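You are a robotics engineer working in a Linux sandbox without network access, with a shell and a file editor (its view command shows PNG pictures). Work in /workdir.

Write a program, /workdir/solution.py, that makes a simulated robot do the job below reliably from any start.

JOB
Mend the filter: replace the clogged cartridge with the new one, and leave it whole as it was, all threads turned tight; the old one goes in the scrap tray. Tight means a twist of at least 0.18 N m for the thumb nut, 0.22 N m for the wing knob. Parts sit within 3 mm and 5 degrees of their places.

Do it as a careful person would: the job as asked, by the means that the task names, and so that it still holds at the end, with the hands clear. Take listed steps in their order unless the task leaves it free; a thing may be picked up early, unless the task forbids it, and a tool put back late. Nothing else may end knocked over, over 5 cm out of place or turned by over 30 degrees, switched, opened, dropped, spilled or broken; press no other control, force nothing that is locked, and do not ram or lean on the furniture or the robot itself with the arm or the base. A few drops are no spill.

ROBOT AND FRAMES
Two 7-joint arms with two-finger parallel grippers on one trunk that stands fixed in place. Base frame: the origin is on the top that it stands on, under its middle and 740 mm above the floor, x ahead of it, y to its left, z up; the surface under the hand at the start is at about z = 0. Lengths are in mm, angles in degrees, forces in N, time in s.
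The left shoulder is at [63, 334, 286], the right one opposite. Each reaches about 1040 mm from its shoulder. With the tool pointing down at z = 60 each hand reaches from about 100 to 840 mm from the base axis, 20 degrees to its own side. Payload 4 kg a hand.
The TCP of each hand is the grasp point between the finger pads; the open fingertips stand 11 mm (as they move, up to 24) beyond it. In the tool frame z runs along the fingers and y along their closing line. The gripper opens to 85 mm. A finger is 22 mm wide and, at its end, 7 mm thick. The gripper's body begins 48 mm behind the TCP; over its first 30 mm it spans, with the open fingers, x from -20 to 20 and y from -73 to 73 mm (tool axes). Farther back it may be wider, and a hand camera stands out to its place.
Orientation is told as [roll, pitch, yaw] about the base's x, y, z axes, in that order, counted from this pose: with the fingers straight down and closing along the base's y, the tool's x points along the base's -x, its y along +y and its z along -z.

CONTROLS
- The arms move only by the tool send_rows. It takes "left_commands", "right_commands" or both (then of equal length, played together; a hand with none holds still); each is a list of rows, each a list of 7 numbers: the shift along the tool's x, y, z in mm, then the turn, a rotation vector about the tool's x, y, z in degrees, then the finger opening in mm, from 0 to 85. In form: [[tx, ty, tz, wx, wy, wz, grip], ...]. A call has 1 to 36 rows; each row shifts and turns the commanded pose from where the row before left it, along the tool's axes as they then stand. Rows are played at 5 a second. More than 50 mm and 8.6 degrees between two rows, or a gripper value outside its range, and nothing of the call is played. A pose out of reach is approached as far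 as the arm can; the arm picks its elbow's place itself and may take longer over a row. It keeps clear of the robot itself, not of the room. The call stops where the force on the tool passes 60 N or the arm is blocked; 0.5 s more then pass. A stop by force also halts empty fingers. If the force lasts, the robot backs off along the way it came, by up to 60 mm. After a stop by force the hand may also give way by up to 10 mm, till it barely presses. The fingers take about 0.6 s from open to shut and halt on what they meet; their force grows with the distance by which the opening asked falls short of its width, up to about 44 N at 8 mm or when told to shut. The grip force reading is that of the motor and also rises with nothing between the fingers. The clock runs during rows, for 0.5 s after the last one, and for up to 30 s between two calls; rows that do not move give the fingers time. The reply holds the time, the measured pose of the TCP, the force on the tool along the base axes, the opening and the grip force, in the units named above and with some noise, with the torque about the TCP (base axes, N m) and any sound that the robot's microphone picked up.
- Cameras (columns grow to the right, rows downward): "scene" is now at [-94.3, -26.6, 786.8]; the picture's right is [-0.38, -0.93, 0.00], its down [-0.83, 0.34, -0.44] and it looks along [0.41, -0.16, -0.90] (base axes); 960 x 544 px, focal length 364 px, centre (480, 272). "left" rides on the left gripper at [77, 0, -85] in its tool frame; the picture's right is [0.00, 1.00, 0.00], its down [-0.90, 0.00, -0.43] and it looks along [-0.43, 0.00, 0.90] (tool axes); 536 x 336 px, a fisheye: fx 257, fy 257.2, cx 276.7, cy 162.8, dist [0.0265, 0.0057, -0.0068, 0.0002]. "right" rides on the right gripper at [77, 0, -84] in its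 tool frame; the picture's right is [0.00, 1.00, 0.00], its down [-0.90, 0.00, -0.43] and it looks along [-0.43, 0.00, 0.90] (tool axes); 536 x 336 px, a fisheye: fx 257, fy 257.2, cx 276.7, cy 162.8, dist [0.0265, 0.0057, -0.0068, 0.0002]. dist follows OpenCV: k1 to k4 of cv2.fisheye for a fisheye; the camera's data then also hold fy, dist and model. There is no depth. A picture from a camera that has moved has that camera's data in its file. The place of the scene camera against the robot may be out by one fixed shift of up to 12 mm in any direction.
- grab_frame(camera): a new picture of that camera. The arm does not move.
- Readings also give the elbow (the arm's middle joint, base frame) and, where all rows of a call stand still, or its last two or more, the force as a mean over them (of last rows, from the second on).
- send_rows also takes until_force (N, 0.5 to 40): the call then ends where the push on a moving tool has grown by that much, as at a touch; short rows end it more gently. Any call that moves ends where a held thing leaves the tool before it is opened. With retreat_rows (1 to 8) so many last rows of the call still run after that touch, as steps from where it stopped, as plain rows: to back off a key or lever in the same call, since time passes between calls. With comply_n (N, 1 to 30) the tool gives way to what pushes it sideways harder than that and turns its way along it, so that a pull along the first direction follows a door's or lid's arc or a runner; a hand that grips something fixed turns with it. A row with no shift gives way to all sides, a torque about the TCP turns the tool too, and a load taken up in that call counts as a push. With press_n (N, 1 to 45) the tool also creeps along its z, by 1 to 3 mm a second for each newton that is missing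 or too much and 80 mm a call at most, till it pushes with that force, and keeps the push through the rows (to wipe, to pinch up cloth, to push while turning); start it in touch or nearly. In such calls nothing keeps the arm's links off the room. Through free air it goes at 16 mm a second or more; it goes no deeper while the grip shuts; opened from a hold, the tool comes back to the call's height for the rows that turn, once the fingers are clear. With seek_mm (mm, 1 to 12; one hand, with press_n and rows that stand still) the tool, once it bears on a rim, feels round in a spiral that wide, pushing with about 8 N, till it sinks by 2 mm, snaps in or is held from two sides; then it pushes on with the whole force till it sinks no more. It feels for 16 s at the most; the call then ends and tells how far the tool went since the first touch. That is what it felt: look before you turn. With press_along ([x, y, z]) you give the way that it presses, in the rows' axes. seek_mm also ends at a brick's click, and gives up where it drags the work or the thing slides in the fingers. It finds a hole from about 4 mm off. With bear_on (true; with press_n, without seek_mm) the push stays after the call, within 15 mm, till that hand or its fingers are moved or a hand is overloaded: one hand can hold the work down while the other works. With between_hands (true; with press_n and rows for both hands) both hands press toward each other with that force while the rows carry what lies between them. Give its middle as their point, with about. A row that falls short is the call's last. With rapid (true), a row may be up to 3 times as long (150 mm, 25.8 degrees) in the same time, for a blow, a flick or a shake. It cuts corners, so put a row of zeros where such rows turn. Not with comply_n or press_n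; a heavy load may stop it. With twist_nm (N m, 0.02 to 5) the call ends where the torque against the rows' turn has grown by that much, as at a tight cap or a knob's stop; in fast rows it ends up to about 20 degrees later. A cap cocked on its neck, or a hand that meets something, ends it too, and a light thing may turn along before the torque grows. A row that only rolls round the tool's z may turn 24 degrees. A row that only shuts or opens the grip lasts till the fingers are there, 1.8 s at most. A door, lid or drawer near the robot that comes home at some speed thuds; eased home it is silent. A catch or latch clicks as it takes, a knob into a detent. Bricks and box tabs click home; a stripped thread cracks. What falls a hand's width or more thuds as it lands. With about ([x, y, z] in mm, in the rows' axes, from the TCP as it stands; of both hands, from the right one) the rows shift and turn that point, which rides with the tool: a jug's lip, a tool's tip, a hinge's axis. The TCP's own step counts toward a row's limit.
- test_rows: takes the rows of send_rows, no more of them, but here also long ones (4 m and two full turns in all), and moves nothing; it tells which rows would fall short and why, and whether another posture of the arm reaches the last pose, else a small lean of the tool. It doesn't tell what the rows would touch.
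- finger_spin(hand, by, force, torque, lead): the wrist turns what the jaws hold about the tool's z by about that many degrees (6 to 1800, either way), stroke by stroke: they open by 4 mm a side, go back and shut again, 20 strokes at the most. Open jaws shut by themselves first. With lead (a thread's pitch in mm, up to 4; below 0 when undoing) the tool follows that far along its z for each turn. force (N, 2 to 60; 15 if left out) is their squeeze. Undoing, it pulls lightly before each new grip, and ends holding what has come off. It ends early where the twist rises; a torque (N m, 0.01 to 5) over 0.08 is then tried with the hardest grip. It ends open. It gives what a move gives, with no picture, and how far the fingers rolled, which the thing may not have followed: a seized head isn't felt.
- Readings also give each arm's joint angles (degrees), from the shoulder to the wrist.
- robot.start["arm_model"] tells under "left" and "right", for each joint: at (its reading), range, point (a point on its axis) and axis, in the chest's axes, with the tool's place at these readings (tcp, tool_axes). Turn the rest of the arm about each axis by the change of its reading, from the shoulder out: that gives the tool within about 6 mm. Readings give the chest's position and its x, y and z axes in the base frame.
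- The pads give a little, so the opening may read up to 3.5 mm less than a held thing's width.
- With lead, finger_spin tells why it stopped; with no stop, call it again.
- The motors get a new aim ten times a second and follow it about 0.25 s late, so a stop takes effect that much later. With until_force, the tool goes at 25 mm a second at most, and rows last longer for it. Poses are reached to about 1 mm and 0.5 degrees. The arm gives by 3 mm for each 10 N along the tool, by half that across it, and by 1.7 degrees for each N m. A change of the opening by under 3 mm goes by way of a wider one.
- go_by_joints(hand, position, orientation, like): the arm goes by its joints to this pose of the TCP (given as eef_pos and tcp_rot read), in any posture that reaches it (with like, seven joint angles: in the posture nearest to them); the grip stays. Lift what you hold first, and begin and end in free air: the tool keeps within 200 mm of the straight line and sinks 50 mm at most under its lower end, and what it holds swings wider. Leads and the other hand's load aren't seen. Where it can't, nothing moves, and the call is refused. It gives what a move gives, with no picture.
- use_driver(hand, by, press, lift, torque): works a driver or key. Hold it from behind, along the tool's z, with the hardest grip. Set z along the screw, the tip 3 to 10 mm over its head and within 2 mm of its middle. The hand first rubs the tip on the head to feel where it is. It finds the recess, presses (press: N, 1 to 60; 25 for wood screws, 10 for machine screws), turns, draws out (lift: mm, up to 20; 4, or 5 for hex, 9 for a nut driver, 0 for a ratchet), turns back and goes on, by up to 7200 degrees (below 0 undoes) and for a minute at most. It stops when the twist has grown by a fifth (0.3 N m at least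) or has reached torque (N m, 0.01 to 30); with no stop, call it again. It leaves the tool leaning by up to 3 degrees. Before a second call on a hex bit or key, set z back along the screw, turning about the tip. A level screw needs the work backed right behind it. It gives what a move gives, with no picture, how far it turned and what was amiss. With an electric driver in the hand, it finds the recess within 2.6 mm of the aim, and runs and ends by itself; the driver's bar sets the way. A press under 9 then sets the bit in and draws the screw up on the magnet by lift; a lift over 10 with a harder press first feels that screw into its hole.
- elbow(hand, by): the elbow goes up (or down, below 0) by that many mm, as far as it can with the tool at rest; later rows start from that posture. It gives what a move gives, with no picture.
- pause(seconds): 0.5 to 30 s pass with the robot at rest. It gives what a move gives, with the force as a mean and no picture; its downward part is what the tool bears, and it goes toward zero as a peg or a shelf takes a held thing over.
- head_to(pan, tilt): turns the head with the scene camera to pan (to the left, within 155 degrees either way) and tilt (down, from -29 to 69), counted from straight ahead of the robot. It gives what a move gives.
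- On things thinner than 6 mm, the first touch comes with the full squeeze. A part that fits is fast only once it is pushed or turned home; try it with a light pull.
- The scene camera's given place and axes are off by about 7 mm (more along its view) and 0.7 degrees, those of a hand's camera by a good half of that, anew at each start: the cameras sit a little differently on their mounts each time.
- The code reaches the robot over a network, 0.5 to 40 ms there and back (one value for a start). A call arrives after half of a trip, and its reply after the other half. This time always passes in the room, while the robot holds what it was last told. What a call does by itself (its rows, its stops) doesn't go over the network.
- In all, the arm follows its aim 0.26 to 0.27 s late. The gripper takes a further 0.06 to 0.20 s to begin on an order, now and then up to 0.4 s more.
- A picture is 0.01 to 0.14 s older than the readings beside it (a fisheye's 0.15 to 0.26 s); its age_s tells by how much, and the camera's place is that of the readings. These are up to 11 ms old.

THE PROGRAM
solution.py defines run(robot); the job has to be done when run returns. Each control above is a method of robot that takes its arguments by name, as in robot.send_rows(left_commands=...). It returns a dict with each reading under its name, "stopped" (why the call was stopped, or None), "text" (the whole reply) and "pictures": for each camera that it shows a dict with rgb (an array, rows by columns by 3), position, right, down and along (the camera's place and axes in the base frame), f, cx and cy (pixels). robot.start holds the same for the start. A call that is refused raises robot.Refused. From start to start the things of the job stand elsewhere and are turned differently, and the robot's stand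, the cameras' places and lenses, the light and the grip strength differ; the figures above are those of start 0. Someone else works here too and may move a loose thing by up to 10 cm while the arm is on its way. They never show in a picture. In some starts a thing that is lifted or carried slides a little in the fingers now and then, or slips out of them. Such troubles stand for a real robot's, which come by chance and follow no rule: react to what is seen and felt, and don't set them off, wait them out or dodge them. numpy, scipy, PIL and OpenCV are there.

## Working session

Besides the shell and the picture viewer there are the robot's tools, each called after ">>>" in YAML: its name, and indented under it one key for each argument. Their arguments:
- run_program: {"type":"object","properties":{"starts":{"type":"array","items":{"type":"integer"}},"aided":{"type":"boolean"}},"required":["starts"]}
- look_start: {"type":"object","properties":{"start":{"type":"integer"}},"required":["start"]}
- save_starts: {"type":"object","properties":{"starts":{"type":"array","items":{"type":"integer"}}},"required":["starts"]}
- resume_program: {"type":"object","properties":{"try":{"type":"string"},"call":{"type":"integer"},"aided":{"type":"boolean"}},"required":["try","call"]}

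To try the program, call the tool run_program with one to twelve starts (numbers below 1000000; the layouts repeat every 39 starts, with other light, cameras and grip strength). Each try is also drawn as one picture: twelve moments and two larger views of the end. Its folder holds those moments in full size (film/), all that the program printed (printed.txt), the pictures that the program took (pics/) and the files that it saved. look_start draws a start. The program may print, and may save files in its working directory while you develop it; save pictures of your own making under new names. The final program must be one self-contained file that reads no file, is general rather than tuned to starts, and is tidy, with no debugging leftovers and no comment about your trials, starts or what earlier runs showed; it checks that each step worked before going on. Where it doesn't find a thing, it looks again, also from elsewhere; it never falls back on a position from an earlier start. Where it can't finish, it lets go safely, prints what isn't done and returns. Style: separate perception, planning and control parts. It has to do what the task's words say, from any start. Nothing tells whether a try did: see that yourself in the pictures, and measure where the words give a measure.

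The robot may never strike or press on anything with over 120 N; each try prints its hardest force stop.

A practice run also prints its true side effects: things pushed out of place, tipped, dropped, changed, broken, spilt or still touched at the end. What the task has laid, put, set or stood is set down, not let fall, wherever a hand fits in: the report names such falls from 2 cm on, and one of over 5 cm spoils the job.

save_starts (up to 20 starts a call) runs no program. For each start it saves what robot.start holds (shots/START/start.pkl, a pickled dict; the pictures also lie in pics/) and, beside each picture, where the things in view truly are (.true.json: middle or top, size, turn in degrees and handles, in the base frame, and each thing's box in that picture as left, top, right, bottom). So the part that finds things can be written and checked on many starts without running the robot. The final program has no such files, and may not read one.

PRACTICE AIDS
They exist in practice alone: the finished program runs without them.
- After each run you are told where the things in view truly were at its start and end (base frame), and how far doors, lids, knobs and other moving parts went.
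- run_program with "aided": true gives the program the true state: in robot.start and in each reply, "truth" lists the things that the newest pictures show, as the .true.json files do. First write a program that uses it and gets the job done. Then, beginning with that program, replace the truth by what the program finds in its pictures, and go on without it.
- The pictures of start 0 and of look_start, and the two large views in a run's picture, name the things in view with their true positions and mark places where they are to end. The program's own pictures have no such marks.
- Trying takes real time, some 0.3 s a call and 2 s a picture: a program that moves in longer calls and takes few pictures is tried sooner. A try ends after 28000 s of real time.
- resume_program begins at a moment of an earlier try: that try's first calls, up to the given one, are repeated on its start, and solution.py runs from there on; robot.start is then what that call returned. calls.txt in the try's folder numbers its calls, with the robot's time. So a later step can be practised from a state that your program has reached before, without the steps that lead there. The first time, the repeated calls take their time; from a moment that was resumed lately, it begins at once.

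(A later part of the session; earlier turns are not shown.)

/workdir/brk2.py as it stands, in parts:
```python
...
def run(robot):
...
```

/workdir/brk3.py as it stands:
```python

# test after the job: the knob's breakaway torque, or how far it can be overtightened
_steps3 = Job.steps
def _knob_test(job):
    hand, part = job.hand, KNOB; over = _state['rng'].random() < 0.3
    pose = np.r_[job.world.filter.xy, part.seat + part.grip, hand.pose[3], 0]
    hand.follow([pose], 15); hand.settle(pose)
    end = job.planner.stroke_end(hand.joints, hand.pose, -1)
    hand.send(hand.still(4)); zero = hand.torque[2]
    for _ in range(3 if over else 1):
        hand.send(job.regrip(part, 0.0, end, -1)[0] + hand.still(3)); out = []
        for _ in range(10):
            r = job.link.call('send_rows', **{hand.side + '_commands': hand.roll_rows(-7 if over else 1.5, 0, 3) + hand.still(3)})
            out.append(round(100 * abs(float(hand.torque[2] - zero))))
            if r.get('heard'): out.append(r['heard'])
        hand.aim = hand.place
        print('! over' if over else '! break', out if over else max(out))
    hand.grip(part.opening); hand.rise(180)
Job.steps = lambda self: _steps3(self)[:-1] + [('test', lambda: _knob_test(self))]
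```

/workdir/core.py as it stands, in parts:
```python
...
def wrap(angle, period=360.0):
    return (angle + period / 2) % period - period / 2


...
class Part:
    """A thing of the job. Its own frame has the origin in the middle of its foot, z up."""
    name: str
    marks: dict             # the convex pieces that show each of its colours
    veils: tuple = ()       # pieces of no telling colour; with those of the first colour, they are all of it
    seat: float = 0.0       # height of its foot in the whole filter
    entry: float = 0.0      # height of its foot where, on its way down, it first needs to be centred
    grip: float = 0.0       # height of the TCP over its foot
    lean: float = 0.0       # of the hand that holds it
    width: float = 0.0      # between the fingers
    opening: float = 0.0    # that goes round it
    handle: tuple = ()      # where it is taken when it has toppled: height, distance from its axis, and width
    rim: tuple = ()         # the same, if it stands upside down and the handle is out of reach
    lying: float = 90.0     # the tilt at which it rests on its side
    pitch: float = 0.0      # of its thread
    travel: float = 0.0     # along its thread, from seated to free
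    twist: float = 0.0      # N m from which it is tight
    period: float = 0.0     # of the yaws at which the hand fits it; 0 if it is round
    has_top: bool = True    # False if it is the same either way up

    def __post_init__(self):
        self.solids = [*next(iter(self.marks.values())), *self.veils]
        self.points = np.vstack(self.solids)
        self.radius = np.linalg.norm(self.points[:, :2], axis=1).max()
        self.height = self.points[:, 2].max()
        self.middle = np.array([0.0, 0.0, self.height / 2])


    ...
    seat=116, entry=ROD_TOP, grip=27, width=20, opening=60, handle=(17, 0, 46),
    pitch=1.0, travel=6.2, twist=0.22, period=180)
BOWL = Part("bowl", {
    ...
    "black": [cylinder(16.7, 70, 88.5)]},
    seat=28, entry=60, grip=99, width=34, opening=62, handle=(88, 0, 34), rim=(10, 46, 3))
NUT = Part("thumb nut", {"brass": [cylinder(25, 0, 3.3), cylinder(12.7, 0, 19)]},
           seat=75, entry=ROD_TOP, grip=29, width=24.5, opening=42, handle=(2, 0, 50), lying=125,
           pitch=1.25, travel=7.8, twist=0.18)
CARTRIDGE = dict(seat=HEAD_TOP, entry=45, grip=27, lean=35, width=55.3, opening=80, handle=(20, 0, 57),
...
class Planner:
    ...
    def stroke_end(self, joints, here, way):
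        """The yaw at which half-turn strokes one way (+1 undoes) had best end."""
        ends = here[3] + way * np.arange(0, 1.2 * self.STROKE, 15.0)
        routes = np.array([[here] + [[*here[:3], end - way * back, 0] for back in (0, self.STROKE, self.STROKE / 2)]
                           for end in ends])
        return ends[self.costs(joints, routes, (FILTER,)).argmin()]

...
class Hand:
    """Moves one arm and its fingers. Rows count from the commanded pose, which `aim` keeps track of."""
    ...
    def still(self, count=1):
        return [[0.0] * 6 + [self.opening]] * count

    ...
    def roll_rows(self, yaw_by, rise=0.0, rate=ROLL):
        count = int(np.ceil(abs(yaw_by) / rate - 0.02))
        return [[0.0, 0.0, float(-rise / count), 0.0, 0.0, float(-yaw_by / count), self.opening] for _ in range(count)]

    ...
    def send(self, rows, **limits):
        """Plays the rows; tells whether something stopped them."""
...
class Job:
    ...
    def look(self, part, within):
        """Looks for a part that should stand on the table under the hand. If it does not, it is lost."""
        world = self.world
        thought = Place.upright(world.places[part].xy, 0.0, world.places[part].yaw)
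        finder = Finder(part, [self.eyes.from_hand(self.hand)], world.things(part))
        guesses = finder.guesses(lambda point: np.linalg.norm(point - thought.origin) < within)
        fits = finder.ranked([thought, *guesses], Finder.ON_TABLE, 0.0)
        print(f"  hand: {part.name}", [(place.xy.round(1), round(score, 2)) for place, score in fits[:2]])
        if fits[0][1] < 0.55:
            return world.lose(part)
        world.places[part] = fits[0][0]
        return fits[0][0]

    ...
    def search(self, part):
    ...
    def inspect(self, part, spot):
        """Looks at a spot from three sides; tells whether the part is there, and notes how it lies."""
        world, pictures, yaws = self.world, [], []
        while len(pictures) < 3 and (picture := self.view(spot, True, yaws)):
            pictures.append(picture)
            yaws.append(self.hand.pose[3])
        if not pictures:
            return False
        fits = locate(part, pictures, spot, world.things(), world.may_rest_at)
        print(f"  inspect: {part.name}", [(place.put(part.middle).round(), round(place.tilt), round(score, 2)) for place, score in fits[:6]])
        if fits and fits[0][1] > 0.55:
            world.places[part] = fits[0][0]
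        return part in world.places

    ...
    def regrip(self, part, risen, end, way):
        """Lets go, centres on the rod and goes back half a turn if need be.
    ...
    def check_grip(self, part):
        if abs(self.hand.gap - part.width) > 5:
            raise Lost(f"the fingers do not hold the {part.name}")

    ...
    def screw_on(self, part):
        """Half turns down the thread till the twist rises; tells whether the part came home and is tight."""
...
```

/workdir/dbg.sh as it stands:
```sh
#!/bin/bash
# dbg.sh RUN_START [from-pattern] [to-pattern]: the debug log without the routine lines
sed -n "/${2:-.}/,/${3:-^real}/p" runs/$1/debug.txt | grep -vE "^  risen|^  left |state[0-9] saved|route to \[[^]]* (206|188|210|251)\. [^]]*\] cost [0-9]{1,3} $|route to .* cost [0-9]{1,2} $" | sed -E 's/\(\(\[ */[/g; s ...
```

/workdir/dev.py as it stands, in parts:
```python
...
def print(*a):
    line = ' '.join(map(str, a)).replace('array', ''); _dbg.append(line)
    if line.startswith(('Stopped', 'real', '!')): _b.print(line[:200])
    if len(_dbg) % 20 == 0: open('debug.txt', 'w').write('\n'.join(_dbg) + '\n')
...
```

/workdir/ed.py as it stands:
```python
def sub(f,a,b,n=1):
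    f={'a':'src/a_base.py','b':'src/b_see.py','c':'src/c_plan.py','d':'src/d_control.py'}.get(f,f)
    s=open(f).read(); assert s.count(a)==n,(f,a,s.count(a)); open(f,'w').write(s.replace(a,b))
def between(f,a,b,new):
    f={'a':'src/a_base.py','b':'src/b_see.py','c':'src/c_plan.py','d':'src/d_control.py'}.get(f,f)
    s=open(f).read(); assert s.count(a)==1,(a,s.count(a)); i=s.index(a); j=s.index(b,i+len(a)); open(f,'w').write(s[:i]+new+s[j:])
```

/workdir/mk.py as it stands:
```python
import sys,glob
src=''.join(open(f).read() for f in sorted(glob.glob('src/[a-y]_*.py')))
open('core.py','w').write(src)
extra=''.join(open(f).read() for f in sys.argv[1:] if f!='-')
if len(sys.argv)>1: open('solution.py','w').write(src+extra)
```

```bash
cd /workdir; grep -h "hand: bowl" runs/0{29,3,4}*/debug.txt | sed -E 's/.*bowl \[\(\(\[[^]]*\]\), ([0-9.]+).*/\1/' | sort -n | awk '$1<0.75' | tr '\n' ' '; echo; grep -h "inspect: bowl" runs/0{29,3,4}*/debug.txt | sed -E 's/\(\(\[ */[/g; s/\]\)/]/g; s/  +/ /g' | cut -c1-130
```

```text
0.13 0.16 0.18 0.24 0.24 0.24 0.24 0.25 0.25 0.25 0.25 0.26 0.33 0.57 0.71 
 inspect: bowl [[599., -84., 73.], 0, 0.71), [599., -84., 73.], 0, 0.71), [599., -84., 73.], 0, 0.7), [599., -84., 73.], 0, 0.7), 
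 inspect: bowl [[215., 1., 72.], 0, 0.71), [215., 1., 72.], 0, 0.71), [215., 1., 72.], 0, 0.71), [215., 1., 72.], 0, 0.71), [215.,
 inspect: bowl [[308., -369., 43.], 89, 0.87), [308., -369., 43.], 89, 0.86), [308., -369., 43.], 90, 0.84), [305., -388., 38.], 9
 inspect: bowl [[216., 1., 72.], 0, 0.7), [216., 1., 72.], 0, 0.7), [216., 1., 72.], 0, 0.69), [216., 1., 73.], 1, 0.67), [216., 1
 inspect: bowl [[306., 32., 45.], 179, 0.74), [306., 32., 45.], 179, 0.74), [306., 32., 45.], 179, 0.73), [289., 30., 52.], 122, 0
 inspect: bowl [[306., 32., 45.], 179, 0.68), [306., 32., 45.], 179, 0.68), [306., 33., 45.], 179, 0.68), [306., 32., 45.], 179, 0
 inspect: bowl [[306., 32., 45.], 179, 0.68), [306., 32., 45.], 179, 0.68), [306., 32., 45.], 179, 0.68), [306., 32., 45.], 179, 0
 inspect: bowl [[306., 32., 45.], 179, 0.66), [306., 32., 45.], 179, 0.66), [306., 32., 45.], 179, 0.66), [306., 32., 45.], 179, 0
 inspect: bowl [[306., 32., 45.], 179, 0.67), [306., 32., 45.], 179, 0.67), [306., 32., 45.], 179, 0.66), [306., 32., 45.], 179, 0
 inspect: bowl [[306., 33., 45.], 179, 0.66), [306., 33., 45.], 179, 0.66), [306., 32., 45.], 179, 0.66), [306., 33., 45.], 179, 0
 inspect: bowl [[306., 32., 45.], 179, 0.67), [306., 32., 45.], 179, 0.67), [306., 32., 45.], 179, 0.66), [306., 32., 45.], 179, 0
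 inspect: bowl [[306., 32., 45.], 179, 0.68), [306., 32., 45.], 179, 0.67), [306., 32., 45.], 179, 0.67), [306., 32., 45.], 179, 0
 inspect: bowl [[306., 32., 45.], 179, 0.68), [306., 32., 45.], 179, 0.68), [306., 32., 45.], 179, 0.67), [306., 32., 45.], 179, 0
 inspect: bowl [[354., 158., 47.], 91, 0.75), [354., 158., 47.], 91, 0.74), [354., 158., 47.], 91, 0.74), [354., 158., 47.], 91, 0
 inspect: bowl [[351., 159., 45.], 179, 0.69), [351., 159., 45.], 179, 0.69), [351., 159., 45.], 179, 0.69), [351., 159., 45.], 17
 inspect: bowl [[349., 161., 47.], 91, 0.7), [349., 161., 47.], 91, 0.7), [349., 161., 47.], 91, 0.7), [349., 161., 47.], 91, 0.7)
 inspect: bowl [[539., -262., 47.], 91, 0.8), [539., -262., 47.], 91, 0.8), [539., -263., 47.], 91, 0.8), [549., -277., 48.], 90, 
 inspect: bowl [[538., -263., 47.], 91, 0.75), [538., -263., 47.], 91, 0.75), [538., -263., 47.], 91, 0.75), [549., -278., 47.], 9
 inspect: bowl [[84., 163., 47.], 91, 0.76), [84., 163., 47.], 91, 0.76), [84., 163., 47.], 91, 0.76), [84., 163., 47.], 91, 0.76)
 inspect: bowl [[84., 162., 47.], 90, 0.65), [84., 162., 47.], 90, 0.65), [84., 162., 47.], 90, 0.64), [69., 172., 47.], 92, 0.34)
 inspect: bowl [[42., 139., 47.], 90, 0.75), [42., 139., 47.], 90, 0.75), [42., 139., 47.], 90, 0.75), [42., 139., 47.], 90, 0.75)
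 inspect: bowl [[358., 246., 47.], 91, 0.7), [357., 264., 49.], 88, 0.33), [361., 262., 53.], 82, 0.22), [350., 253., 49.], 98, 0.
 inspect: bowl [[380., 9., 45.], 179, 0.66), [380., 9., 45.], 179, 0.65), [380., 9., 45.], 179, 0.65), [380., 9., 45.], 179, 0.65)
 inspect: bowl [[383., 3., 47.], 91, 0.65), [383., 3., 47.], 91, 0.65), [383., 3., 47.], 91, 0.65), [383., 3., 47.], 91, 0.65), [3
 inspect: bowl [[388., -374., 47.], 91, 0.76), [388., -374., 47.], 91, 0.75), [388., -374., 47.], 91, 0.75), [388., -374., 47.], 9
 inspect: bowl [[388., -374., 47.], 91, 0.61), [388., -374., 47.], 91, 0.61), [388., -374., 47.], 91, 0.6), [388., -393., 47.], 91
 inspect: bowl [[381., 426., 47.], 91, 0.89), [381., 426., 47.], 91, 0.89), [382., 426., 47.], 91, 0.88), [383., 427., 47.], 155, 
 inspect: bowl [[385., -4., 44.], 179, 0.71), [385., -4., 45.], 179, 0.67), [385., -4., 45.], 179, 0.67), [385., -4., 45.], 179, 0
 inspect: bowl [[389., -2., 47.], 90, 0.64), [389., -2., 47.], 90, 0.64), [389., -2., 47.], 90, 0.63), [389., -2., 47.], 90, 0.62)
 inspect: bowl [[215., -0., 73.], 1, 0.71), [215., -0., 73.], 1, 0.7), [215., -0., 73.], 1, 0.7), [215., -1., 72.], 0, 0.65), [215
 inspect: bowl [[218., 49., 106.], 14, 0.88), [218., 49., 106.], 14, 0.88), [218., 49., 106.], 14, 0.88), [218., 49., 106.], 14, 0
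 inspect: bowl [[599., -85., 72.], 0, 0.67), [599., -85., 72.], 0, 0.66), [599., -85., 72.], 0, 0.66), [598., -85., 73.], 0, 0.66)
 inspect: bowl [[326., 303., 45.], 0, 0.9), [327., 304., 52.], 107, 0.21), [328., 305., 47.], 91, 0.18), [330., 300., 47.], 92, 0.
 inspect: bowl [[458., -243., 45.], 0, 0.89), [457., -244., 49.], 88, 0.2), [456., -244., 47.], 91, 0.19), [460., -246., 47.], 92,
 inspect: bowl [[361., 169., 45.], 1, 0.45), [361., 169., 45.], 1, 0.45), [362., 169., 47.], 92, 0.07), [362., 169., 47.], 91, 0.0
 inspect: bowl []
 inspect: bowl [[363., 170., 45.], 1, 0.23), [362., 171., 48.], 93, 0.02), [365., 186., 47.], 92, 0.01), [355., 201., 47.], 91, 0.
 inspect: bowl [[211., -6., 81.], 24, 0.03), [211., -6., 82.], 21, 0.03), [216., -14., 141.], 17, 0.01)]
```

```bash
cd /workdir; python3 - <<'E'
from ed import *
sub('a','''    twist: float = 0.0      # N m from which it is tight
''','''    twist: float = 0.0      # N m from which it is tight
    firm: float = 0.0       # N m to which it is turned
    likeness: float = 0.55  # the least score of a fit that shows it
''')
sub('a','twist=0.22, period=180)','twist=0.22, firm=0.7, period=180)')
sub('a','travel=7.8, twist=0.18)','travel=7.8, twist=0.18, firm=0.36)')
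sub('a','handle=(88, 0, 34), rim=(10, 46, 3))','handle=(88, 0, 34), rim=(10, 46, 3), likeness=0.42)')
sub('d','if fits[0][1] < 0.55:','if fits[0][1] < part.likeness:')
sub('d','if fits and fits[0][1] > 0.55:','if fits and fits[0][1] > part.likeness:')
E
grep -h -A0 -E "^  (tight|left .*True)" runs/041*/debug.txt runs/039*/debug.txt | cut -c1-110 | head -120
```

```text
  left 0.25 z 103.5 F [-2.   0.6  1. ] T [-0.2  0.  -0.4] gap 23.6 True
  tight True 0.37 after 2 gap 23.9 [-0.  -0.  -0.3]
--
  left 0.16 z 141.9 F [-2.7 -1.4  0.4] T [ 0.  -0.  -0.2] gap 19.8 True
  tight True 0.39 after 36 gap 18.4 [ 0.3  0.2 -0.2]
--
  left 0.30 z 104.9 F [0.1 0.2 0.5] T [ 0.   0.  -0.4] gap 23.6 True
  tight True 0.41 after 2 gap 23.7 [-0.1  0.2 -0.2]
--
  left 0.18 z 143.5 F [-0.9  0.2  0.3] T [-0.1  0.  -0.1] gap 19.4 True
  tight True 0.26 after 47 gap 18.8 [ 0.2  0.1 -0.2]
--
  left 0.10 z 104.8 F [-0.4  1.2  1. ] T [-0.1  0.  -0.4] gap 23.8 True
  tight True 0.47 after 2 gap 23.8 [-0.   0.1 -0.1]
--
  left 0.18 z 143.6 F [-0.6 -1.   0.5] T [-0.1 -0.  -0. ] gap 19.3 True
  tight True 0.36 after 54 gap 18.7 [ 0.  -0.3  0.2]
--
  left 0.25 z 103.7 F [-0.4 -1.1  0. ] T [-0.1 -0.1 -0.4] gap 23.6 True
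  tight True 0.40 after 2 gap 23.5 [0.  0.  0.1]
--
  left 0.10 z 142.5 F [ 0.9 -0.5  0.4] T [ 0.1 -0.1 -0.1] gap 18.5 True
  tight True 0.48 after 22 gap 18.9 [ 0.  -0.   0.1]
--
  left 0.25 z 102.9 F [-0.4  0.5 -0.3] T [-0.1 -0.  -0.4] gap 24.2 True
  tight True 0.47 after 5 gap 23.1 [-0.1 -0.1  0. ]
--
  left 0.19 z 143.8 F [-0.4  0.2  0.3] T [ 0.   0.  -0.1] gap 19.1 True
  tight True 0.41 after 50 gap 18.3 [-0.1  0.1 -0.1]
--
  left 0.29 z 103.9 F [ 1.2  2.5 -0.2] T [-0.   0.  -0.5] gap 24.1 True
  tight True 0.42 after 2 gap 23.7 [-0.   0.1 -0.2]
--
  left 0.17 z 142.4 F [ 1.2 -1.7  0.7] T [ 0.   0.1 -0.2] gap 19.8 True
  tight True 0.49 after 46 gap 18.8 [0.  0.3 0.1]
--
  left 0.17 z 103.8 F [-1.4 -2.9 -0.1] T [-0.1 -0.  -0.5] gap 23.5 True
  tight True 0.47 after 3 gap 23.6 [-0.   0.  -0.2]
--
  left 0.16 z 142.4 F [ 0.4 -0.1  0.6] T [ 0.1  0.1 -0.1] gap 20.1 True
  tight True 0.49 after 46 gap 18.7 [ 0.2 -0.1 -0. ]
--
  left 0.19 z 103.8 F [-0.1  0.4  0.4] T [-0.1 -0.  -0.4] gap 24.1 True
  tight True 0.47 after 4 gap 24.1 [ 0.1 -0.   0.3]
--
  left 0.17 z 144.0 F [0.9 0.2 0. ] T [-0.   0.2 -0.1] gap 20.2 True
  tight True 0.43 after 44 gap 18.6 [ 0.2  0.3 -0.1]
--
  left 0.25 z 104.6 F [ 0.4  0.8 -0.4] T [-0.   0.  -0.5] gap 23.8 True
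  tight True 0.47 after 4 gap 23.4 [0.  0.1 0.1]
--
  left 0.10 z 142.5 F [-1.  -0.3  2. ] T [-0.   0.2 -0.1] gap 18.3 True
  tight True 0.35 after 18 gap 18.9 [ 0.2  0.1 -0. ]
--
  left 0.30 z 104.4 F [-0.2  1.3  0.6] T [ 0.1 -0.  -0.5] gap 23.4 True
  tight True 0.41 after 1 gap 23.7 [-0.1  0.  -0.3]
--
  left 0.15 z 143.3 F [-0.4  0.   0.6] T [-0.1  0.2 -0.1] gap 20.0 True
  tight True 0.44 after 38 gap 18.3 [-0.1 -0.1 -0.2]
--
  left 0.25 z 104.1 F [1.2 0.6 0.1] T [-0.  -0.  -0.4] gap 23.4 True
  tight True 0.32 after 1 gap 23.5 [-0.   0.  -0.1]
--
  left 0.10 z 143.3 F [ 1.4 -1.6  0.4] T [ 0.2  0.  -0.2] gap 18.4 True
  tight True 0.51 after 26 gap 18.6 [-0.1 -0.  -0. ]
--
  left 0.25 z 104.3 F [ 0.  -0.6  0.3] T [-0.   0.1 -0.2] gap 23.5 True
  tight True 0.29 after 2 gap 23.8 [ 0.  -0.1 -0. ]
--
  left 0.10 z 142.3 F [ 0.1  0.7 -0.4] T [-0.   0.  -0.1] gap 18.5 True
  tight True 0.45 after 22 gap 18.9 [0.1 0.1 0. ]
--
  left 0.20 z 103.8 F [-0.4  1.5  1.1] T [ 0.1  0.1 -0.2] gap 23.8 True
  tight False 0.47 after 66 gap 25.6 [0.1 0.  0.1]
  left 0.11 z 103.7 F [ 0.6 -1.7  0.5] T [0.  0.  0.2] gap 23.4 True
  tight False 0.43 after 66 gap 25.9 [ 0.  -0.1  0. ]
  left 0.02 z 104.7 F [-0.7 -0.9  0.5] T [0.1 0.1 0.2] gap 23.5 True
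  tight True 0.22 after -0 gap 23.6 [-0.   0.  -0.1]
--
  left 0.09 z 142.4 F [ 1.5 -0.1  0.1] T [ 0.   0.1 -0.2] gap 18.5 True
  tight True 0.45 after 18 gap 18.9 [-0.2 -0.1  0. ]
--
  left 0.21 z 104.9 F [ 1.7  0.  -0.6] T [ 0.  -0.  -0.1] gap 23.3 True
  tight True 0.37 after 1 gap 23.6 [-0.1 -0.1  0.1]
--
  left 0.10 z 143.7 F [ 2.1 -1.1  0.3] T [ 0.  -0.1 -0.1] gap 18.5 True
  tight True 0.42 after 18 gap 18.6 [-0.  -0.1 -0.1]
--
  left 0.29 z 104.1 F [ 1.8 -0.4 -0.2] T [-0.  -0.  -0.7] gap 24.3 True
  tight True 0.47 after 6 gap 23.7 [ 0.   0.1 -0.2]
--
  left 0.17 z 143.0 F [0.9 0.8 0.6] T [-0.2  0.2  0. ] gap 20.0 True
  tight True 0.57 after 51 gap 18.9 [-0.3 -0.  -0.1]
--
  left 0.31 z 104.2 F [-0.5 -1.1  0.1] T [-0.  -0.1 -0.3] gap 23.7 True
  tight True 0.30 after 1 gap 23.7 [ 0.1  0.1 -0.3]
--
  left 0.20 z 142.6 F [-0.9  1.   0. ] T [-0.1 -0.1  0.1] gap 18.8 True
  tight True 0.34 after 3 gap 18.6 [-0.  -0.1 -0.1]
--
  left 0.25 z 103.8 F [ 0.8  1.4 -0.1] T [-0.1  0.2 -0.1] gap 23.4 True
  tight False 0.34 after 66 gap 25.7 [0.  0.  0.2]
  left 0.15 z 104.0 F [-0.3  2.2  0.2] T [ 0.  -0.   0.1] gap 23.9 True
  tight True 0.30 after 1 gap 24.1 [-0.   0.   0.1]
--
  left 0.09 z 142.9 F [-0.7  0.6  0.7] T [-0.1 -0.  -0.1] gap 18.3 True
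  tight True 0.35 after 10 gap 18.9 [ 0.   0.1 -0.1]
--
  left 0.20 z 104.0 F [ 0.7  1.6 -0.5] T [-0.1  0.1 -0.1] gap 23.7 True
  tight True 0.34 after 1 gap 23.5 [ 0.1  0.1 -0. ]
--
  left 0.10 z 142.3 F [-0.2  1.   0.3] T [-0.1  0.1 -0.1] gap 18.2 True
  tight True 0.52 after 25 gap 19.1 [0.1 0.  0. ]
--
  left 0.25 z 104.6 F [-1.3 -0.7  1. ] T [-0.   0.  -0.4] gap 23.8 True
  tight True 0.47 after 3 gap 24.3 [-0.  -0.1 -0.1]
--
  left 0.11 z 142.8 F [0.7 0.6 1.2] T [-0.3 -0.1 -0.1] gap 18.4 True
  tight True 0.44 after 25 gap 18.7 [-0.1  0.2  0.1]
--
```

```bash
cd /workdir; python3 - <<'E'
from ed import *
between('d','    def screw_on(self, part):','def run(robot):','''    def screw_on(self, part):
        """Half turns down the thread till the twist rises; tells whether the part came home and is tight.
        Fingers that slip before the firm twist is reached must have met the twist asked for three times."""
        hand, risen, jams, arrivals = self.hand, part.travel, 0, 0
        end = self.planner.stroke_end(hand.joints, hand.pose, -1)
        for _ in range(round(2 * part.travel / part.pitch) + 10):
            rows, to_go = self.regrip(part, risen, end, -1)
            yaw = hand.pose[3]
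            rows += hand.roll_rows(-to_go, -part.pitch * to_go / 360 - 0.8, 12 if risen < part.pitch else Hand.ROLL)
            met = hand.send(rows, twist_nm=1.1 * part.twist)
            self.check_grip(part)
            risen -= part.pitch * (wrap(yaw - hand.pose[3] - 120) + 120) / 360
            print(f"  left {risen:.2f} z {hand.position[2]} F {hand.force} T {hand.torque} gap {hand.gap} {met}")
            if met and risen > 1.2 * part.pitch:
                jams += 1
                if jams == 3:
                    break
            elif met:
                arrivals += 1
                if self.tighten(part, end) or arrivals == 3:
                    self.world.tight.add(part)
                    return True
        return False

    def tighten(self, part, end):
        """With a fresh grip, turns slowly on; tells whether the twist grew firm."""
        hand = self.hand
        hand.send(self.regrip(part, 0.0, end, -1)[0] + hand.still(3))
        self.check_grip(part)
        yaw = hand.pose[3]
        missing = float(np.clip(part.firm - hand.torque[2], 0.7 * part.firm, 1.3 * part.firm))
        stopped = hand.send(hand.roll_rows(-66, 0, 2) + hand.still(3), twist_nm=missing)
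        print(f"  tight {stopped} {missing:.2f} after {wrap(yaw - hand.pose[3]):.0f} gap {hand.gap}", hand.torque)
        return stopped


''')
E
sed -i 's/over = _state\[.rng.\].random() < 0.3/over = False/' brk3.py; python3 mk.py dev.py brk3.py; cat brk2.py
```

```text
RESUME = ('039_start92', 9, 9)
def run(robot):
    job = Job(robot); job.steps(); hand, world = job.hand, job.world; part = KNOB
    hand.opening = part.opening
    yaw = hand.pose[3] + wrap(-68 - hand.pose[3], 180)
    pose = np.r_[world.filter.xy, part.seat + part.grip, yaw, 0]
    hand.follow([raised(pose, hand.pose[2]), pose], 15); hand.settle(pose)
    end = job.planner.stroke_end(hand.joints, hand.pose, -1)
    for _ in range(3):
        hand.send(job.regrip(part, 0.0, end, -1)[0] + hand.still(3)); out = []
        for _ in range(12):
            r = job.link.call('send_rows', **{hand.side + '_commands': hand.roll_rows(-6, 0, 3) + hand.still(3)})
            out.append(round(float(hand.torque[2]), 2))
            if r.get('heard'): out.append(r['heard'])
        hand.aim = hand.place
        _b.print(out, hand.gap)
    hand.grip(part.opening); hand.rise(180); job.eyes.from_hand(hand)
```

>>> run_program:
  starts: [110,112,85,98,104,106,113,115]
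  aided: true

```text
start 110: the program ran to its end; ended at 715 s after 300 calls; force stops 0; side effects: none; picture: runs/042_start110/film.png
truly, at the start (base frame, mm): new cartridge middle [245.0, -173.0, 20.0], turned -121.0 degrees; filter bowl middle [215.0, 0.0, 72.0], turned -90.0 degrees; thumb nut middle [215.0, 0.0, 84.0], turned -90.0 degrees; wing knob middle [215.0, 0.0, 128.0], turned -90.0 degrees; clogged cartridge middle [215.0, 0.0, 55.0], turned -90.0 degrees; scrap tray top [270.0, -320.0, 4.0], turned -90.0 degrees; leaflet middle [581.0, -113.0, 133.0], turned -88.0 degrees
truly, at the end (base frame, mm): new cartridge middle [215.0, -1.0, 55.0], turned -141.0 degrees; filter bowl middle [215.0, -1.0, 72.0], turned -75.0 degrees; thumb nut middle [215.0, 0.0, 84.0], turned -84.0 degrees; wing knob middle [215.0, 0.0, 128.0], turned -134.0 degrees; clogged cartridge middle [271.0, -320.0, 24.0], turned -45.0 degrees; scrap tray top [270.0, -320.0, 4.0], turned -90.0 degrees; scrap tray middle [270.0, -320.0, 20.0], turned -90.0 degrees; leaflet middle [581.0, -113.0, 133.0], turned -88.0 degrees
! break 35
real time 955 calls 300 clock 715.4 slips 0 seeks 0

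start 112: the program ran to its end; ended at 714 s after 298 calls; force stops 0; side effects: none; picture: runs/042_start112/film.png
truly, at the start (base frame, mm): new cartridge middle [387.0, 146.0, 20.0], turned 91.0 degrees; filter bowl middle [265.0, 100.0, 72.0], turned -90.0 degrees; thumb nut middle [265.0, 100.0, 84.0], turned -90.0 degrees; wing knob middle [265.0, 100.0, 128.0], turned -90.0 degrees; clogged cartridge middle [265.0, 100.0, 55.0], turned -90.0 degrees; scrap tray top [320.0, -220.0, 4.0], turned -90.0 degrees; leaflet middle [606.0, 167.0, 133.0], turned -97.0 degrees; scrap tray middle [320.0, -220.0, 20.0], turned -90.0 degrees
truly, at the end (base frame, mm): new cartridge middle [265.0, 101.0, 55.0], turned -133.0 degrees; filter bowl middle [265.0, 100.0, 72.0], turned -90.0 degrees; thumb nut middle [265.0, 100.0, 84.0], turned -126.0 degrees; wing knob middle [265.0, 100.0, 128.0], turned -132.0 degrees; clogged cartridge middle [321.0, -219.0, 24.0], turned -45.0 degrees; scrap tray top [320.0, -220.0, 4.0], turned -90.0 degrees; leaflet middle [606.0, 167.0, 133.0], turned -97.0 degrees; scrap tray middle [320.0, -220.0, 20.0], turned -90.0 degrees
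! break 44
real time 879 calls 298 clock 714.1 slips 0 seeks 1

start 85: the program ran to its end; ended at 790 s after 327 calls; force stops 0; side effects: none; picture: runs/042_start85/film.png
truly, at the start (base frame, mm): new cartridge middle [58.0, 94.0, 20.0], turned -90.0 degrees; filter bowl middle [215.0, 100.0, 72.0], turned -90.0 degrees; thumb nut middle [215.0, 100.0, 84.0], turned -90.0 degrees; wing knob middle [215.0, 100.0, 128.0], turned -90.0 degrees; clogged cartridge middle [215.0, 100.0, 55.0], turned -90.0 degrees; scrap tray top [270.0, -220.0, 4.0], turned -90.0 degrees; leaflet middle [533.0, 171.0, 133.0], turned -96.0 degrees; scrap tray middle [270.0, -220.0, 20.0], turned -90.0 degrees
truly, at the end (base frame, mm): new cartridge middle [215.0, 99.0, 55.0], turned -180.0 degrees; filter bowl middle [216.0, 100.0, 72.0], turned -90.0 degrees; thumb nut middle [215.0, 100.0, 84.0], turned -110.0 degrees; wing knob middle [215.0, 100.0, 128.0], turned -131.0 degrees; clogged cartridge middle [270.0, -221.0, 24.0], turned -45.0 degrees; scrap tray top [270.0, -220.0, 4.0], turned -90.0 degrees; leaflet middle [533.0, 171.0, 133.0], turned -96.0 degrees; scrap tray middle [270.0, -220.0, 20.0], turned -90.0 degrees
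! break 40
real time 1022 calls 327 clock 790.3 slips 1 seeks 0

start 98: the program ran to its end; ended at 739 s after 313 calls; force stops 0; side effects: none; picture: runs/042_start98/film.png
truly, at the start (base frame, mm): new cartridge middle [19.0, -198.0, 20.0], turned 41.0 degrees; filter bowl middle [215.0, -50.0, 72.0], turned -90.0 degrees; thumb nut middle [215.0, -50.0, 84.0], turned -90.0 degrees; wing knob middle [215.0, -50.0, 128.0], turned -90.0 degrees; clogged cartridge middle [215.0, -50.0, 55.0], turned -90.0 degrees; scrap tray top [270.0, -370.0, 4.0], turned -90.0 degrees; leaflet middle [605.0, 49.0, 133.0], turned -84.0 degrees; scrap tray middle [270.0, -370.0, 20.0], turned -90.0 degrees
truly, at the end (base frame, mm): new cartridge middle [215.0, -50.0, 55.0], turned 40.0 degrees; filter bowl middle [215.0, -49.0, 72.0], turned -124.0 degrees; thumb nut middle [215.0, -50.0, 84.0], turned -109.0 degrees; wing knob middle [215.0, -50.0, 128.0], turned -90.0 degrees; clogged cartridge middle [271.0, -369.0, 24.0], turned -45.0 degrees; scrap tray top [270.0, -370.0, 4.0], turned -90.0 degrees; scrap tray middle [270.0, -370.0, 20.0], turned -90.0 degrees; leaflet middle [605.0, 49.0, 133.0], turned -84.0 degrees
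! break 41
real time 954 calls 313 clock 738.8 slips 0 seeks 1

start 104: the program ran to its end; ended at 756 s after 311 calls; force stops 0; side effects: filter scrap was pushed out of place; filter old is still touched; picture: runs/042_start104/film.png
truly, at the start (base frame, mm): new cartridge middle [259.0, 99.0, 20.0], turned -23.0 degrees; filter bowl middle [115.0, 150.0, 72.0], turned -90.0 degrees; thumb nut middle [115.0, 150.0, 84.0], turned -90.0 degrees; wing knob middle [115.0, 150.0, 128.0], turned -90.0 degrees; clogged cartridge middle [115.0, 150.0, 55.0], turned -90.0 degrees; scrap tray top [170.0, -170.0, 4.0], turned -90.0 degrees; leaflet middle [470.0, 168.0, 133.0], turned -80.0 degrees; scrap tray middle [170.0, -170.0, 20.0], turned -90.0 degrees
truly, at the end (base frame, mm): new cartridge middle [259.0, 99.0, 20.0], turned -23.0 degrees; filter bowl middle [392.0, -180.0, 44.0], turned -60.0 degrees; thumb nut middle [238.0, 195.0, 10.0], turned 173.0 degrees; wing knob middle [208.0, -14.0, 12.0], turned -127.0 degrees; clogged cartridge middle [294.0, -3.0, 50.0], turned -105.0 degrees; scrap tray top [177.0, -234.0, 4.0], turned -96.0 degrees; leaflet middle [470.0, 168.0, 133.0], turned -80.0 degrees; scrap tray middle [177.0, -234.0, 20.0], turned -96.0 degrees
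Stopped: the clogged cartridge could not be brought to its place. Not done: put the clogged cartridge in the scrap tray; fit the new cartridge; turn the thumb nut tight; fit the bowl; turn the wing kn
real time 1102 calls 311 clock 756.1 slips 0 seeks 0

start 106: the program ran to its end; ended at 701 s after 305 calls; force stops 0; side effects: none; picture: runs/042_start106/film.png
truly, at the start (base frame, mm): new cartridge middle [671.0, 52.0, 20.0], turned 68.0 degrees; filter bowl middle [600.0, -85.0, 72.0], turned 0.0 degrees; thumb nut middle [600.0, -85.0, 84.0], turned 0.0 degrees; wing knob middle [600.0, -85.0, 128.0], turned 0.0 degrees; clogged cartridge middle [600.0, -85.0, 55.0], turned 0.0 degrees; scrap tray top [920.0, -30.0, 4.0], turned 0.0 degrees; leaflet middle [503.0, 253.0, 133.0], turned -10.0 degrees
truly, at the end (base frame, mm): new cartridge middle [599.0, -85.0, 55.0], turned -51.0 degrees; filter bowl middle [600.0, -84.0, 72.0], turned 0.0 degrees; thumb nut middle [600.0, -85.0, 84.0], turned 23.0 degrees; wing knob middle [600.0, -85.0, 128.0], turned -29.0 degrees; clogged cartridge middle [921.0, -30.0, 24.0], turned 30.0 degrees; scrap tray top [920.0, -30.0, 4.0], turned 0.0 degrees; leaflet middle [503.0, 253.0, 133.0], turned -10.0 degrees; scrap tray middle [920.0, -30.0, 20.0], turned 0.0 degrees
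! break 33
real time 915 calls 305 clock 701.3 slips 0 seeks 0

start 113: the program ran to its end; ended at 810 s after 367 calls; force stops 0; side effects: none; picture: runs/042_start113/film.png
truly, at the start (base frame, mm): new cartridge middle [364.0, -172.0, 20.0], turned 110.0 degrees; filter bowl middle [265.0, 50.0, 72.0], turned -90.0 degrees; thumb nut middle [265.0, 50.0, 84.0], turned -90.0 degrees; wing knob middle [265.0, 50.0, 128.0], turned -90.0 degrees; clogged cartridge middle [265.0, 50.0, 55.0], turned -90.0 degrees; scrap tray top [186.0, -177.0, 4.0], turned -170.0 degrees; leaflet middle [582.0, 145.0, 133.0], turned -84.0 degrees; scrap tray middle [186.0, -177.0, 20.0], turned -170.0 degrees
truly, at the end (base frame, mm): new cartridge middle [265.0, 49.0, 55.0], turned 129.0 degrees; filter bowl middle [265.0, 49.0, 72.0], turned -104.0 degrees; thumb nut middle [265.0, 50.0, 84.0], turned 97.0 degrees; wing knob middle [265.0, 50.0, 128.0], turned 175.0 degrees; clogged cartridge middle [186.0, -176.0, 24.0], turned -110.0 degrees; scrap tray top [186.0, -177.0, 4.0], turned -170.0 degrees; scrap tray middle [186.0, -177.0, 20.0], turned -170.0 degrees; leaflet middle [582.0, 145.0, 133.0], turned -84.0 degrees
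! break 28
real time 1059 calls 367 clock 810.3 slips 2 seeks 1

start 115: the program ran to its end; ended at 844 s after 358 calls; force stops 0; side effects: none; picture: runs/042_start115/film.png
truly, at the start (base frame, mm): new cartridge middle [81.0, -190.0, 20.0], turned 153.0 degrees; filter bowl middle [165.0, -50.0, 72.0], turned -90.0 degrees; thumb nut middle [165.0, -50.0, 84.0], turned -90.0 degrees; wing knob middle [165.0, -50.0, 128.0], turned -90.0 degrees; clogged cartridge middle [165.0, -50.0, 55.0], turned -90.0 degrees; scrap tray top [220.0, -370.0, 4.0], turned -90.0 degrees; leaflet middle [555.0, -110.0, 133.0], turned -92.0 degrees; scrap tray middle [220.0, -370.0, 20.0], turned -90.0 degrees
truly, at the end (base frame, mm): new cartridge middle [165.0, -49.0, 55.0], turned 159.0 degrees; filter bowl middle [166.0, -50.0, 72.0], turned -90.0 degrees; thumb nut middle [165.0, -50.0, 84.0], turned -100.0 degrees; wing knob middle [165.0, -50.0, 128.0], turned 29.0 degrees; clogged cartridge middle [220.0, -369.0, 24.0], turned -46.0 degrees; scrap tray top [220.0, -370.0, 4.0], turned -90.0 degrees; scrap tray middle [220.0, -370.0, 20.0], turned -90.0 degrees; leaflet middle [555.0, -110.0, 133.0], turned -92.0 degrees
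! break 26
real time 1040 calls 358 clock 844.4 slips 2 seeks 1
```

```bash
cd /workdir; ./dbg.sh 042_start104 | head -70; grep -h -E "^  (tight|left .*True)|^!" runs/042*/debug.txt | cut -c1-110
```

```text
find the filter (0 s)
 scene: scrap tray [ 180. -172.] 0.94
 scene: new cartridge [267. 98.] 0.88
 filter [114.8 149.5] knob 90.0 mount [-0.6 0.4 -7. 0.1 -0.3 0.1] 0.94
 scene: scrap tray [ 170. -172.] 0.94
 scene: new cartridge [257. 97.] 0.88
take off the wing knob (50 s)
 [call 62 t=164.5] in hand wing knob: off [0.3 0.4 0.1] tilt 1 tcp z 189.6 gap 18.3
 route to [ 210. -15. 27. -105. 0.] cost 173
take off the bowl (177 s)
 [call 79 t=193.0] in hand filter bowl: off [ 0.5 -0.2 -0.2] tilt 0 tcp z 157.5 gap 32.8
 route to [ 391. -179. 99. -75. 0.] cost 63
take off the thumb nut (208 s)
 [call 119 t=312.7] in hand thumb nut: off [-0.3 -0.3 0.6] tilt 0 tcp z 151.1 gap 23.7
 route to [ 237. 194. 29. -210. 0.] cost 131
put the clogged cartridge in the scrap tray (326 s)
 find: scrap tray [ 168.6 -169.8] 0.67
 [call 141 t=359.8] in hand clogged cartridge: off [-9.9 0.2 8.2] tilt 11 tcp z 92.2 gap 54.4
 route to [ 169. -170. 31. -0. 35.] cost 269
 [call 143 t=366.6] MOVED scrap tray: [170.0, -170.0, 20.0] -> [179.0, -238.0, 20.0] tilt 0 yaw -94.0 [ 167.5 -169.7 86.3]
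 route to [ 361. -170. 251. 0. 35.] cost 68
 find: scrap tray [ 177.5 -239. ] 0.94
 route to [ 178. -239. 31. -4. 35.] cost 68
 route to [ 364. -289. 251. -15. 35.] cost 76
 find: scrap tray [ 176.3 -234.1] 0.96
 route to [ 176. -234. 31. -6. 55.] cost 312
 route to [ 362. -284. 251. -15. 35.] cost 78
 find: scrap tray [ 176.5 -234.5] 0.96
 route to [ 177. -234. 31. 84. 35.] cost 436
 route to [273. -68. 251. 60. 35.] cost 474
 find: scrap tray [ 177.8 -233.5] 0.93
 route to [ 178. -233. 31. 83. 55.] cost 570
 route to [314. -97. 251. 45. 35.] cost 414
 find: scrap tray [ 174.5 -233.3] 0.75
 route to [ 175. -233. 31. -6. 35.] cost 556
 route to [ 361. -283. 251. -15. 35.] cost 73
 find: scrap tray [ 176.3 -234.4] 0.96
 route to [ 176. -234. 31. -6. 55.] cost 710
 [call 193 t=459.3] in hand clogged cartridge: off [-11.9 0.2 8.3] tilt 29 tcp z 93.8 gap 54.4
 route to [ 362. -284. 251. -15. 35.] cost 80
 find: scrap tray [ 176.3 -234.4] 0.96
 route to [ 176. -234. 31. 83. 35.] cost 757
 route to [273. -68. 251. 60. 35.] cost 396
 find: scrap tray [ 177.1 -233.4] 0.95
 route to [ 177. -233. 31. 84. 55.] cost 914
 route to [313. -97. 251. 45. 35.] cost 344
 find: scrap tray [ 175. -233.5] 0.85
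 route to [ 175. -233. 31. -6. 35.] cost 925
 route to [ 361. -283. 251. -15. 35.] cost 74
 find: scrap tray [ 176.4 -234.3] 0.96
 route to [ 176. -234. 31. 84. 35.] cost 1088
 route to [313. -98. 251. 45. 35.] cost 314
 find: scrap tray [ 175.3 -233.3] 0.85
 route to [ 175. -233. 31. -6. 55.] cost 1151
 route to [ 361. -283. 251. -15. 35.] cost 92
 find: scrap tray [ 176.2 -234.2] 0.96
 route to [ 176. -234. 31. -6. 35.] cost 1271
 route to [ 362. -284. 251. -15. 35.] cost 79
 find: scrap tray [ 176.3 -234.4] 0.95
 route to [ 176. -234. 31. 84. 35.] cost 1399
 route to [ 312. -371. 251. -45. 35.] cost 205
 find: scrap tray [ 176. -234.5] 0.9
 route to [ 176. -234. 31. -7. 55.] cost 1533
 route to [ 362. -284. 251. -15. 35.] cost 102
 find: scrap tray [ 176.2 -234.3] 0.96
 route to [ 176. -234. 31. -6. 35.] cost 1677
 route to [ 362. -284. 251. -15. 35.] cost 85
 find: scrap tray [ 175.9 -234.1] 0.96
 route to [ 176. -234. 31. 84. 35.] cost 1786
 route to [ 312. -370. 251. -45. 35.] cost 178
  left 0.25 z 104.3 F [-2.5 -0.6  1.2] T [-0.2  0.1  0.1] gap 23.5 True
  tight True 0.25 after 1 gap 23.5 [ 0.  -0.  -0.2]
  left 0.09 z 143.2 F [ 0.9  0.  -0.1] T [ 0.1 -0.  -0.2] gap 18.4 True
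  tight True 0.67 after 32 gap 19.3 [ 0.  -0.1  0.2]
! break 33
  left 0.25 z 103.8 F [1.2 0.8 0.8] T [ 0.  -0.1 -0.5] gap 24.1 True
  tight True 0.47 after 4 gap 23.4 [ 0.1 -0.   0.2]
  left 0.09 z 142.5 F [1.  1.1 0.2] T [ 0.   0.2 -0.1] gap 18.2 True
  tight True 0.71 after 32 gap 18.8 [-0.1  0.1  0.1]
! break 35
  left 0.32 z 104.0 F [-1.5 -2.8  0.7] T [-0.1  0.  -0.5] gap 23.7 True
  tight True 0.46 after 5 gap 23.7 [-0.1 -0.1  0. ]
  left 0.16 z 143.2 F [-0.3 -0.1 -0.1] T [ 0.1  0.1 -0.2] gap 20.0 True
  tight True 0.59 after 57 gap 18.5 [-0.1  0.2  0.1]
! break 44
  left 0.25 z 104.0 F [-2.2  1.3 -0.3] T [-0.1 -0.  -0.1] gap 23.7 True
  tight True 0.33 after 2 gap 23.7 [-0.1  0.  -0.1]
  left 0.15 z 143.0 F [-0.7  1.2  0.8] T [-0.1 -0.1 -0.2] gap 18.4 True
  tight False 0.69 after 66 gap 18.8 [ 0.  -0.1  0.2]
  left 0.15 z 142.2 F [-0.2  0.6  0.5] T [-0.1  0.  -0.1] gap 18.8 True
  tight True 0.63 after 7 gap 18.9 [0.  0.1 0. ]
! break 28
  left 0.24 z 103.4 F [0.4 2.6 0.1] T [-0.   0.1 -0.2] gap 23.8 True
  tight True 0.45 after 3 gap 23.5 [-0.  -0.2 -0. ]
  left 0.10 z 143.4 F [-0.4  0.2  2.5] T [-0.1 -0.1 -0.2] gap 18.4 True
  tight True 0.76 after 37 gap 19.1 [ 0.  -0.   0.1]
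! break 26
  left 0.27 z 104.9 F [-0.2  1.2 -0.2] T [ 0. -0. -0.] gap 25.1 True
  tight True 0.40 after 37 gap 24.1 [-0.2 -0.   0. ]
  left 0.15 z 142.8 F [ 0.2 -0.4  0.2] T [-0.1 -0.2 -0. ] gap 19.8 True
  tight True 0.69 after 53 gap 18.9 [-0.1 -0.  -0.1]
! break 40
  left 0.32 z 103.8 F [1.1 1.  0.3] T [ 0.1  0.  -0.5] gap 24.0 True
  tight True 0.47 after 3 gap 23.8 [0.1 0.3 0. ]
  left 0.16 z 143.6 F [-0.6  1.   1.8] T [-0.1  0.  -0.2] gap 20.1 True
  tight True 0.74 after 59 gap 18.9 [ 0. -0. -0.]
! break 41
```

View /workdir/runs/042_start104/film.png

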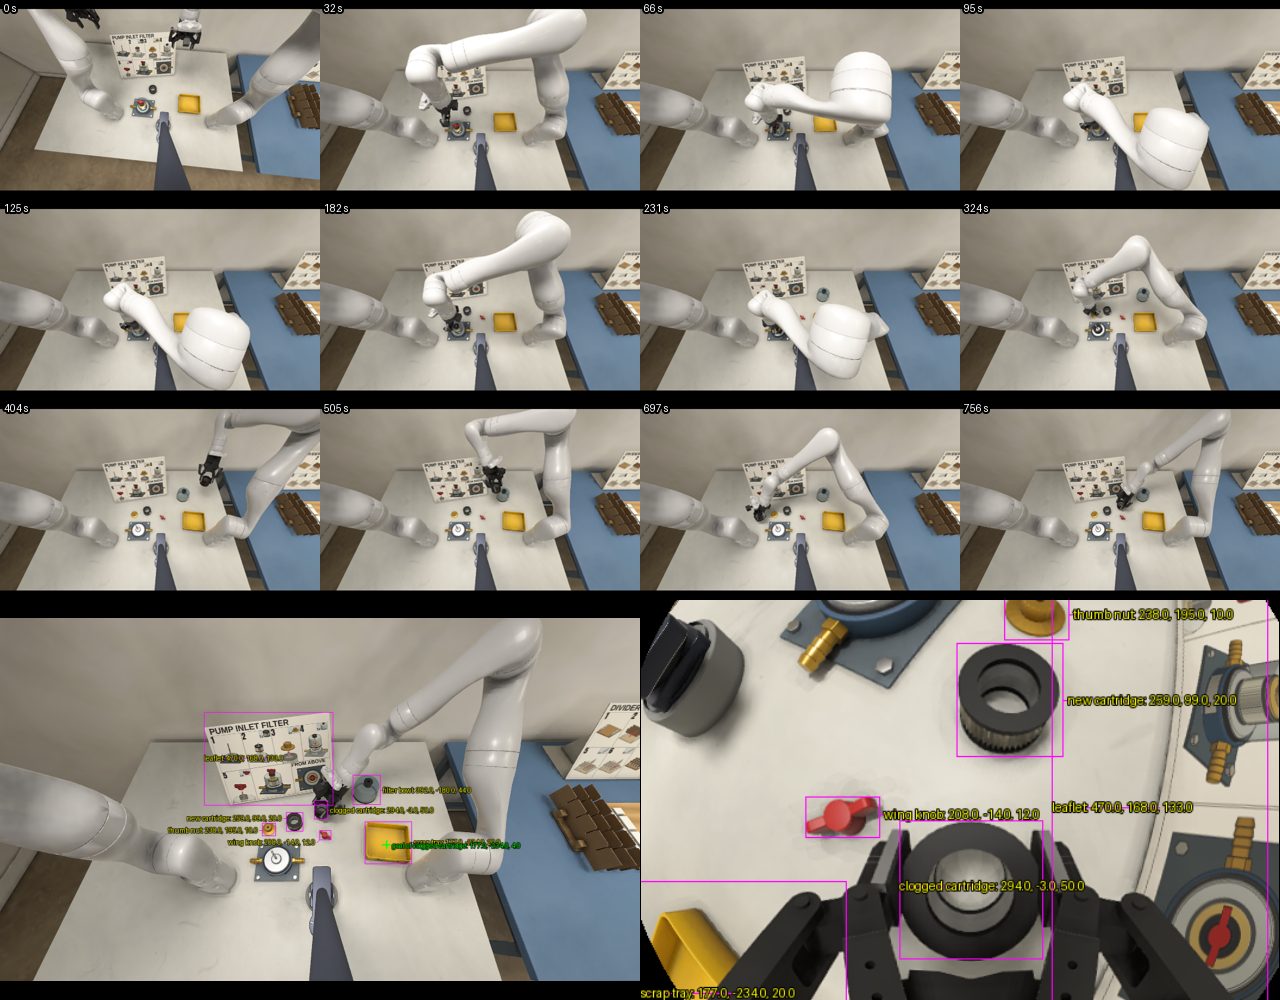

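```bash
cd /workdir; grep -H "in hand" runs/0{29,30,35,37,38,39,41,42}*/debug.txt | python3 -c "
import sys,re,numpy as np
for l in sys.stdin:
    m=re.search(r'runs/(\S+)/.*call (\d+).*in hand (.*): off \[(.*)\] tilt (\S+) tcp z (\S+) gap (\S+)',l); o=np.array(m[4].split(),float)
    if np.abs(o).max()>3 or float(m[5])>6: print(m[1],m[2],m[3],o,m[5],m[6],m[7])
" | awk '{k=$1$3$4; if(k!=p) print; p=k}' | head -70
```

```text
029_start1 186 thumb nut [-17.9  17.3 161.3] 0 191.3 0.1
029_start6 89 filter bowl [-0.5 -0.9 22.8] 0 149.7 5.7
030_start9 165 clogged cartridge [ 1.  -0.4 -0.3] 90 69.6 55.2
030_start9 390 filter bowl [ 0.4 -0.9 -2.1] 91 85.1 32.4
030_start9 470 wing knob [ 5.6 -0.2 -4.2] 90 56.8 46.4
035_start40 168 new cartridge [-1.1 -0.2  1.5] 169 76.5 55.1
035_start41 72 filter bowl [-1.  -0.3 20.5] 0 148.0 5.3
035_start41 137 thumb nut [ 0.6 -0.   5.8] 0 74.3 23.5
035_start41 154 clogged cartridge [-4.   0.9  5.5] 1 84.9 56.4
035_start41 342 filter bowl [ 45.9  14.6 130.3] 180 228.0 0.2
035_start42 149 new cartridge [-0.3  0.   3.3] 0 74.2 55.6
035_start42 247 thumb nut [ 0.1  0.1 -0.2] 85 77.6 25.2
035_start44 216 thumb nut [-1.  -0.2 -2.8] 51 156.5 23.7
035_start45 175 new cartridge [-0.  -0.6  2.4] 179 27.1 54.4
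035_start45 259 thumb nut [ 1.6 -0.2 -1. ] 75 28.8 44.9
037_start41 115 wing knob [-0.4 -0.4  1.3] 180 55.3 46.2
037_start41 212 filter bowl [ 1.2 -2.1 -1.5] 178 120.8 4.3
037_start41 282 thumb nut [0.4 0.1 4.4] 0 151.9 23.6
037_start45 108 wing knob [ 2.   1.  -0.5] 90 55.5 46.5
037_start47 57 wing knob [-75.5  43.9   7.3] 90 86.2 0.2
037_start47 138 filter bowl [ 2.8  4.9 34.4] 92 89.4 8.9
037_start47 259 thumb nut [0.8 0.2 1.8] 125 62.9 45.1
037_start49 130 wing knob [ 2.4 -0.7  0.8] 90 78.4 45.8
037_start49 192 filter bowl [ 1.   2.2 -0.2] 178 122.6 3.7
037_start50 117 filter bowl [ 0.6 -0.7  3.3] 0 248.4 34.3
037_start52 102 wing knob [1.3 0.1 0.8] 26 72.0 45.8
037_start52 146 filter bowl [0.8 2.5 1.1] 94 111.9 3.7
037_start52 273 thumb nut [-1.6 -0.5  0.9] 125 71.9 45.0
038_start84 134 clogged cartridge [-2.1  0.4 -1.2] 9 35.4 56.0
038_start86 73 filter bowl [ 0.8  1.7 30.8] 0 157.4 0.0
038_start89 77 filter bowl [-0.6  3.3 73.7] 15 234.2 0.3
038_start89 151 clogged cartridge [-5.6 -0.4  4.3] 6 92.8 54.4
039_start96 196 thumb nut [0.4 1.3 3.2] 0 177.3 23.6
041_start103 80 filter bowl [ 0.  -1.  30.4] 0 157.7 29.4
041_start109 232 filter bowl [-6.1 -3.5 44.9] 0 143.9 0.0
041_start110 75 filter bowl [ -2.5 -11.6  12.9] 0 111.8 0.1
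041_start114 113 thumb nut [-1.4  0.1  5.9] 0 73.4 23.5
042_start104 141 clogged cartridge [-9.9  0.2  8.2] 11 92.2 54.4
042_start106 121 thumb nut [ 0.1 -0.2  3.6] 0 179.1 23.6
042_start113 119 thumb nut [ 2.8 -6.8 45.3] 0 74.8 0.2
042_start115 111 thumb nut [ 2.2  0.5 10.1] 0 151.6 23.8
042_start115 285 wing knob [ -8.1  51.3 110.1] 0 137.4 0.0
042_start85 112 thumb nut [ 14.4 -24.6  43.7] 0 73.2 0.0
```

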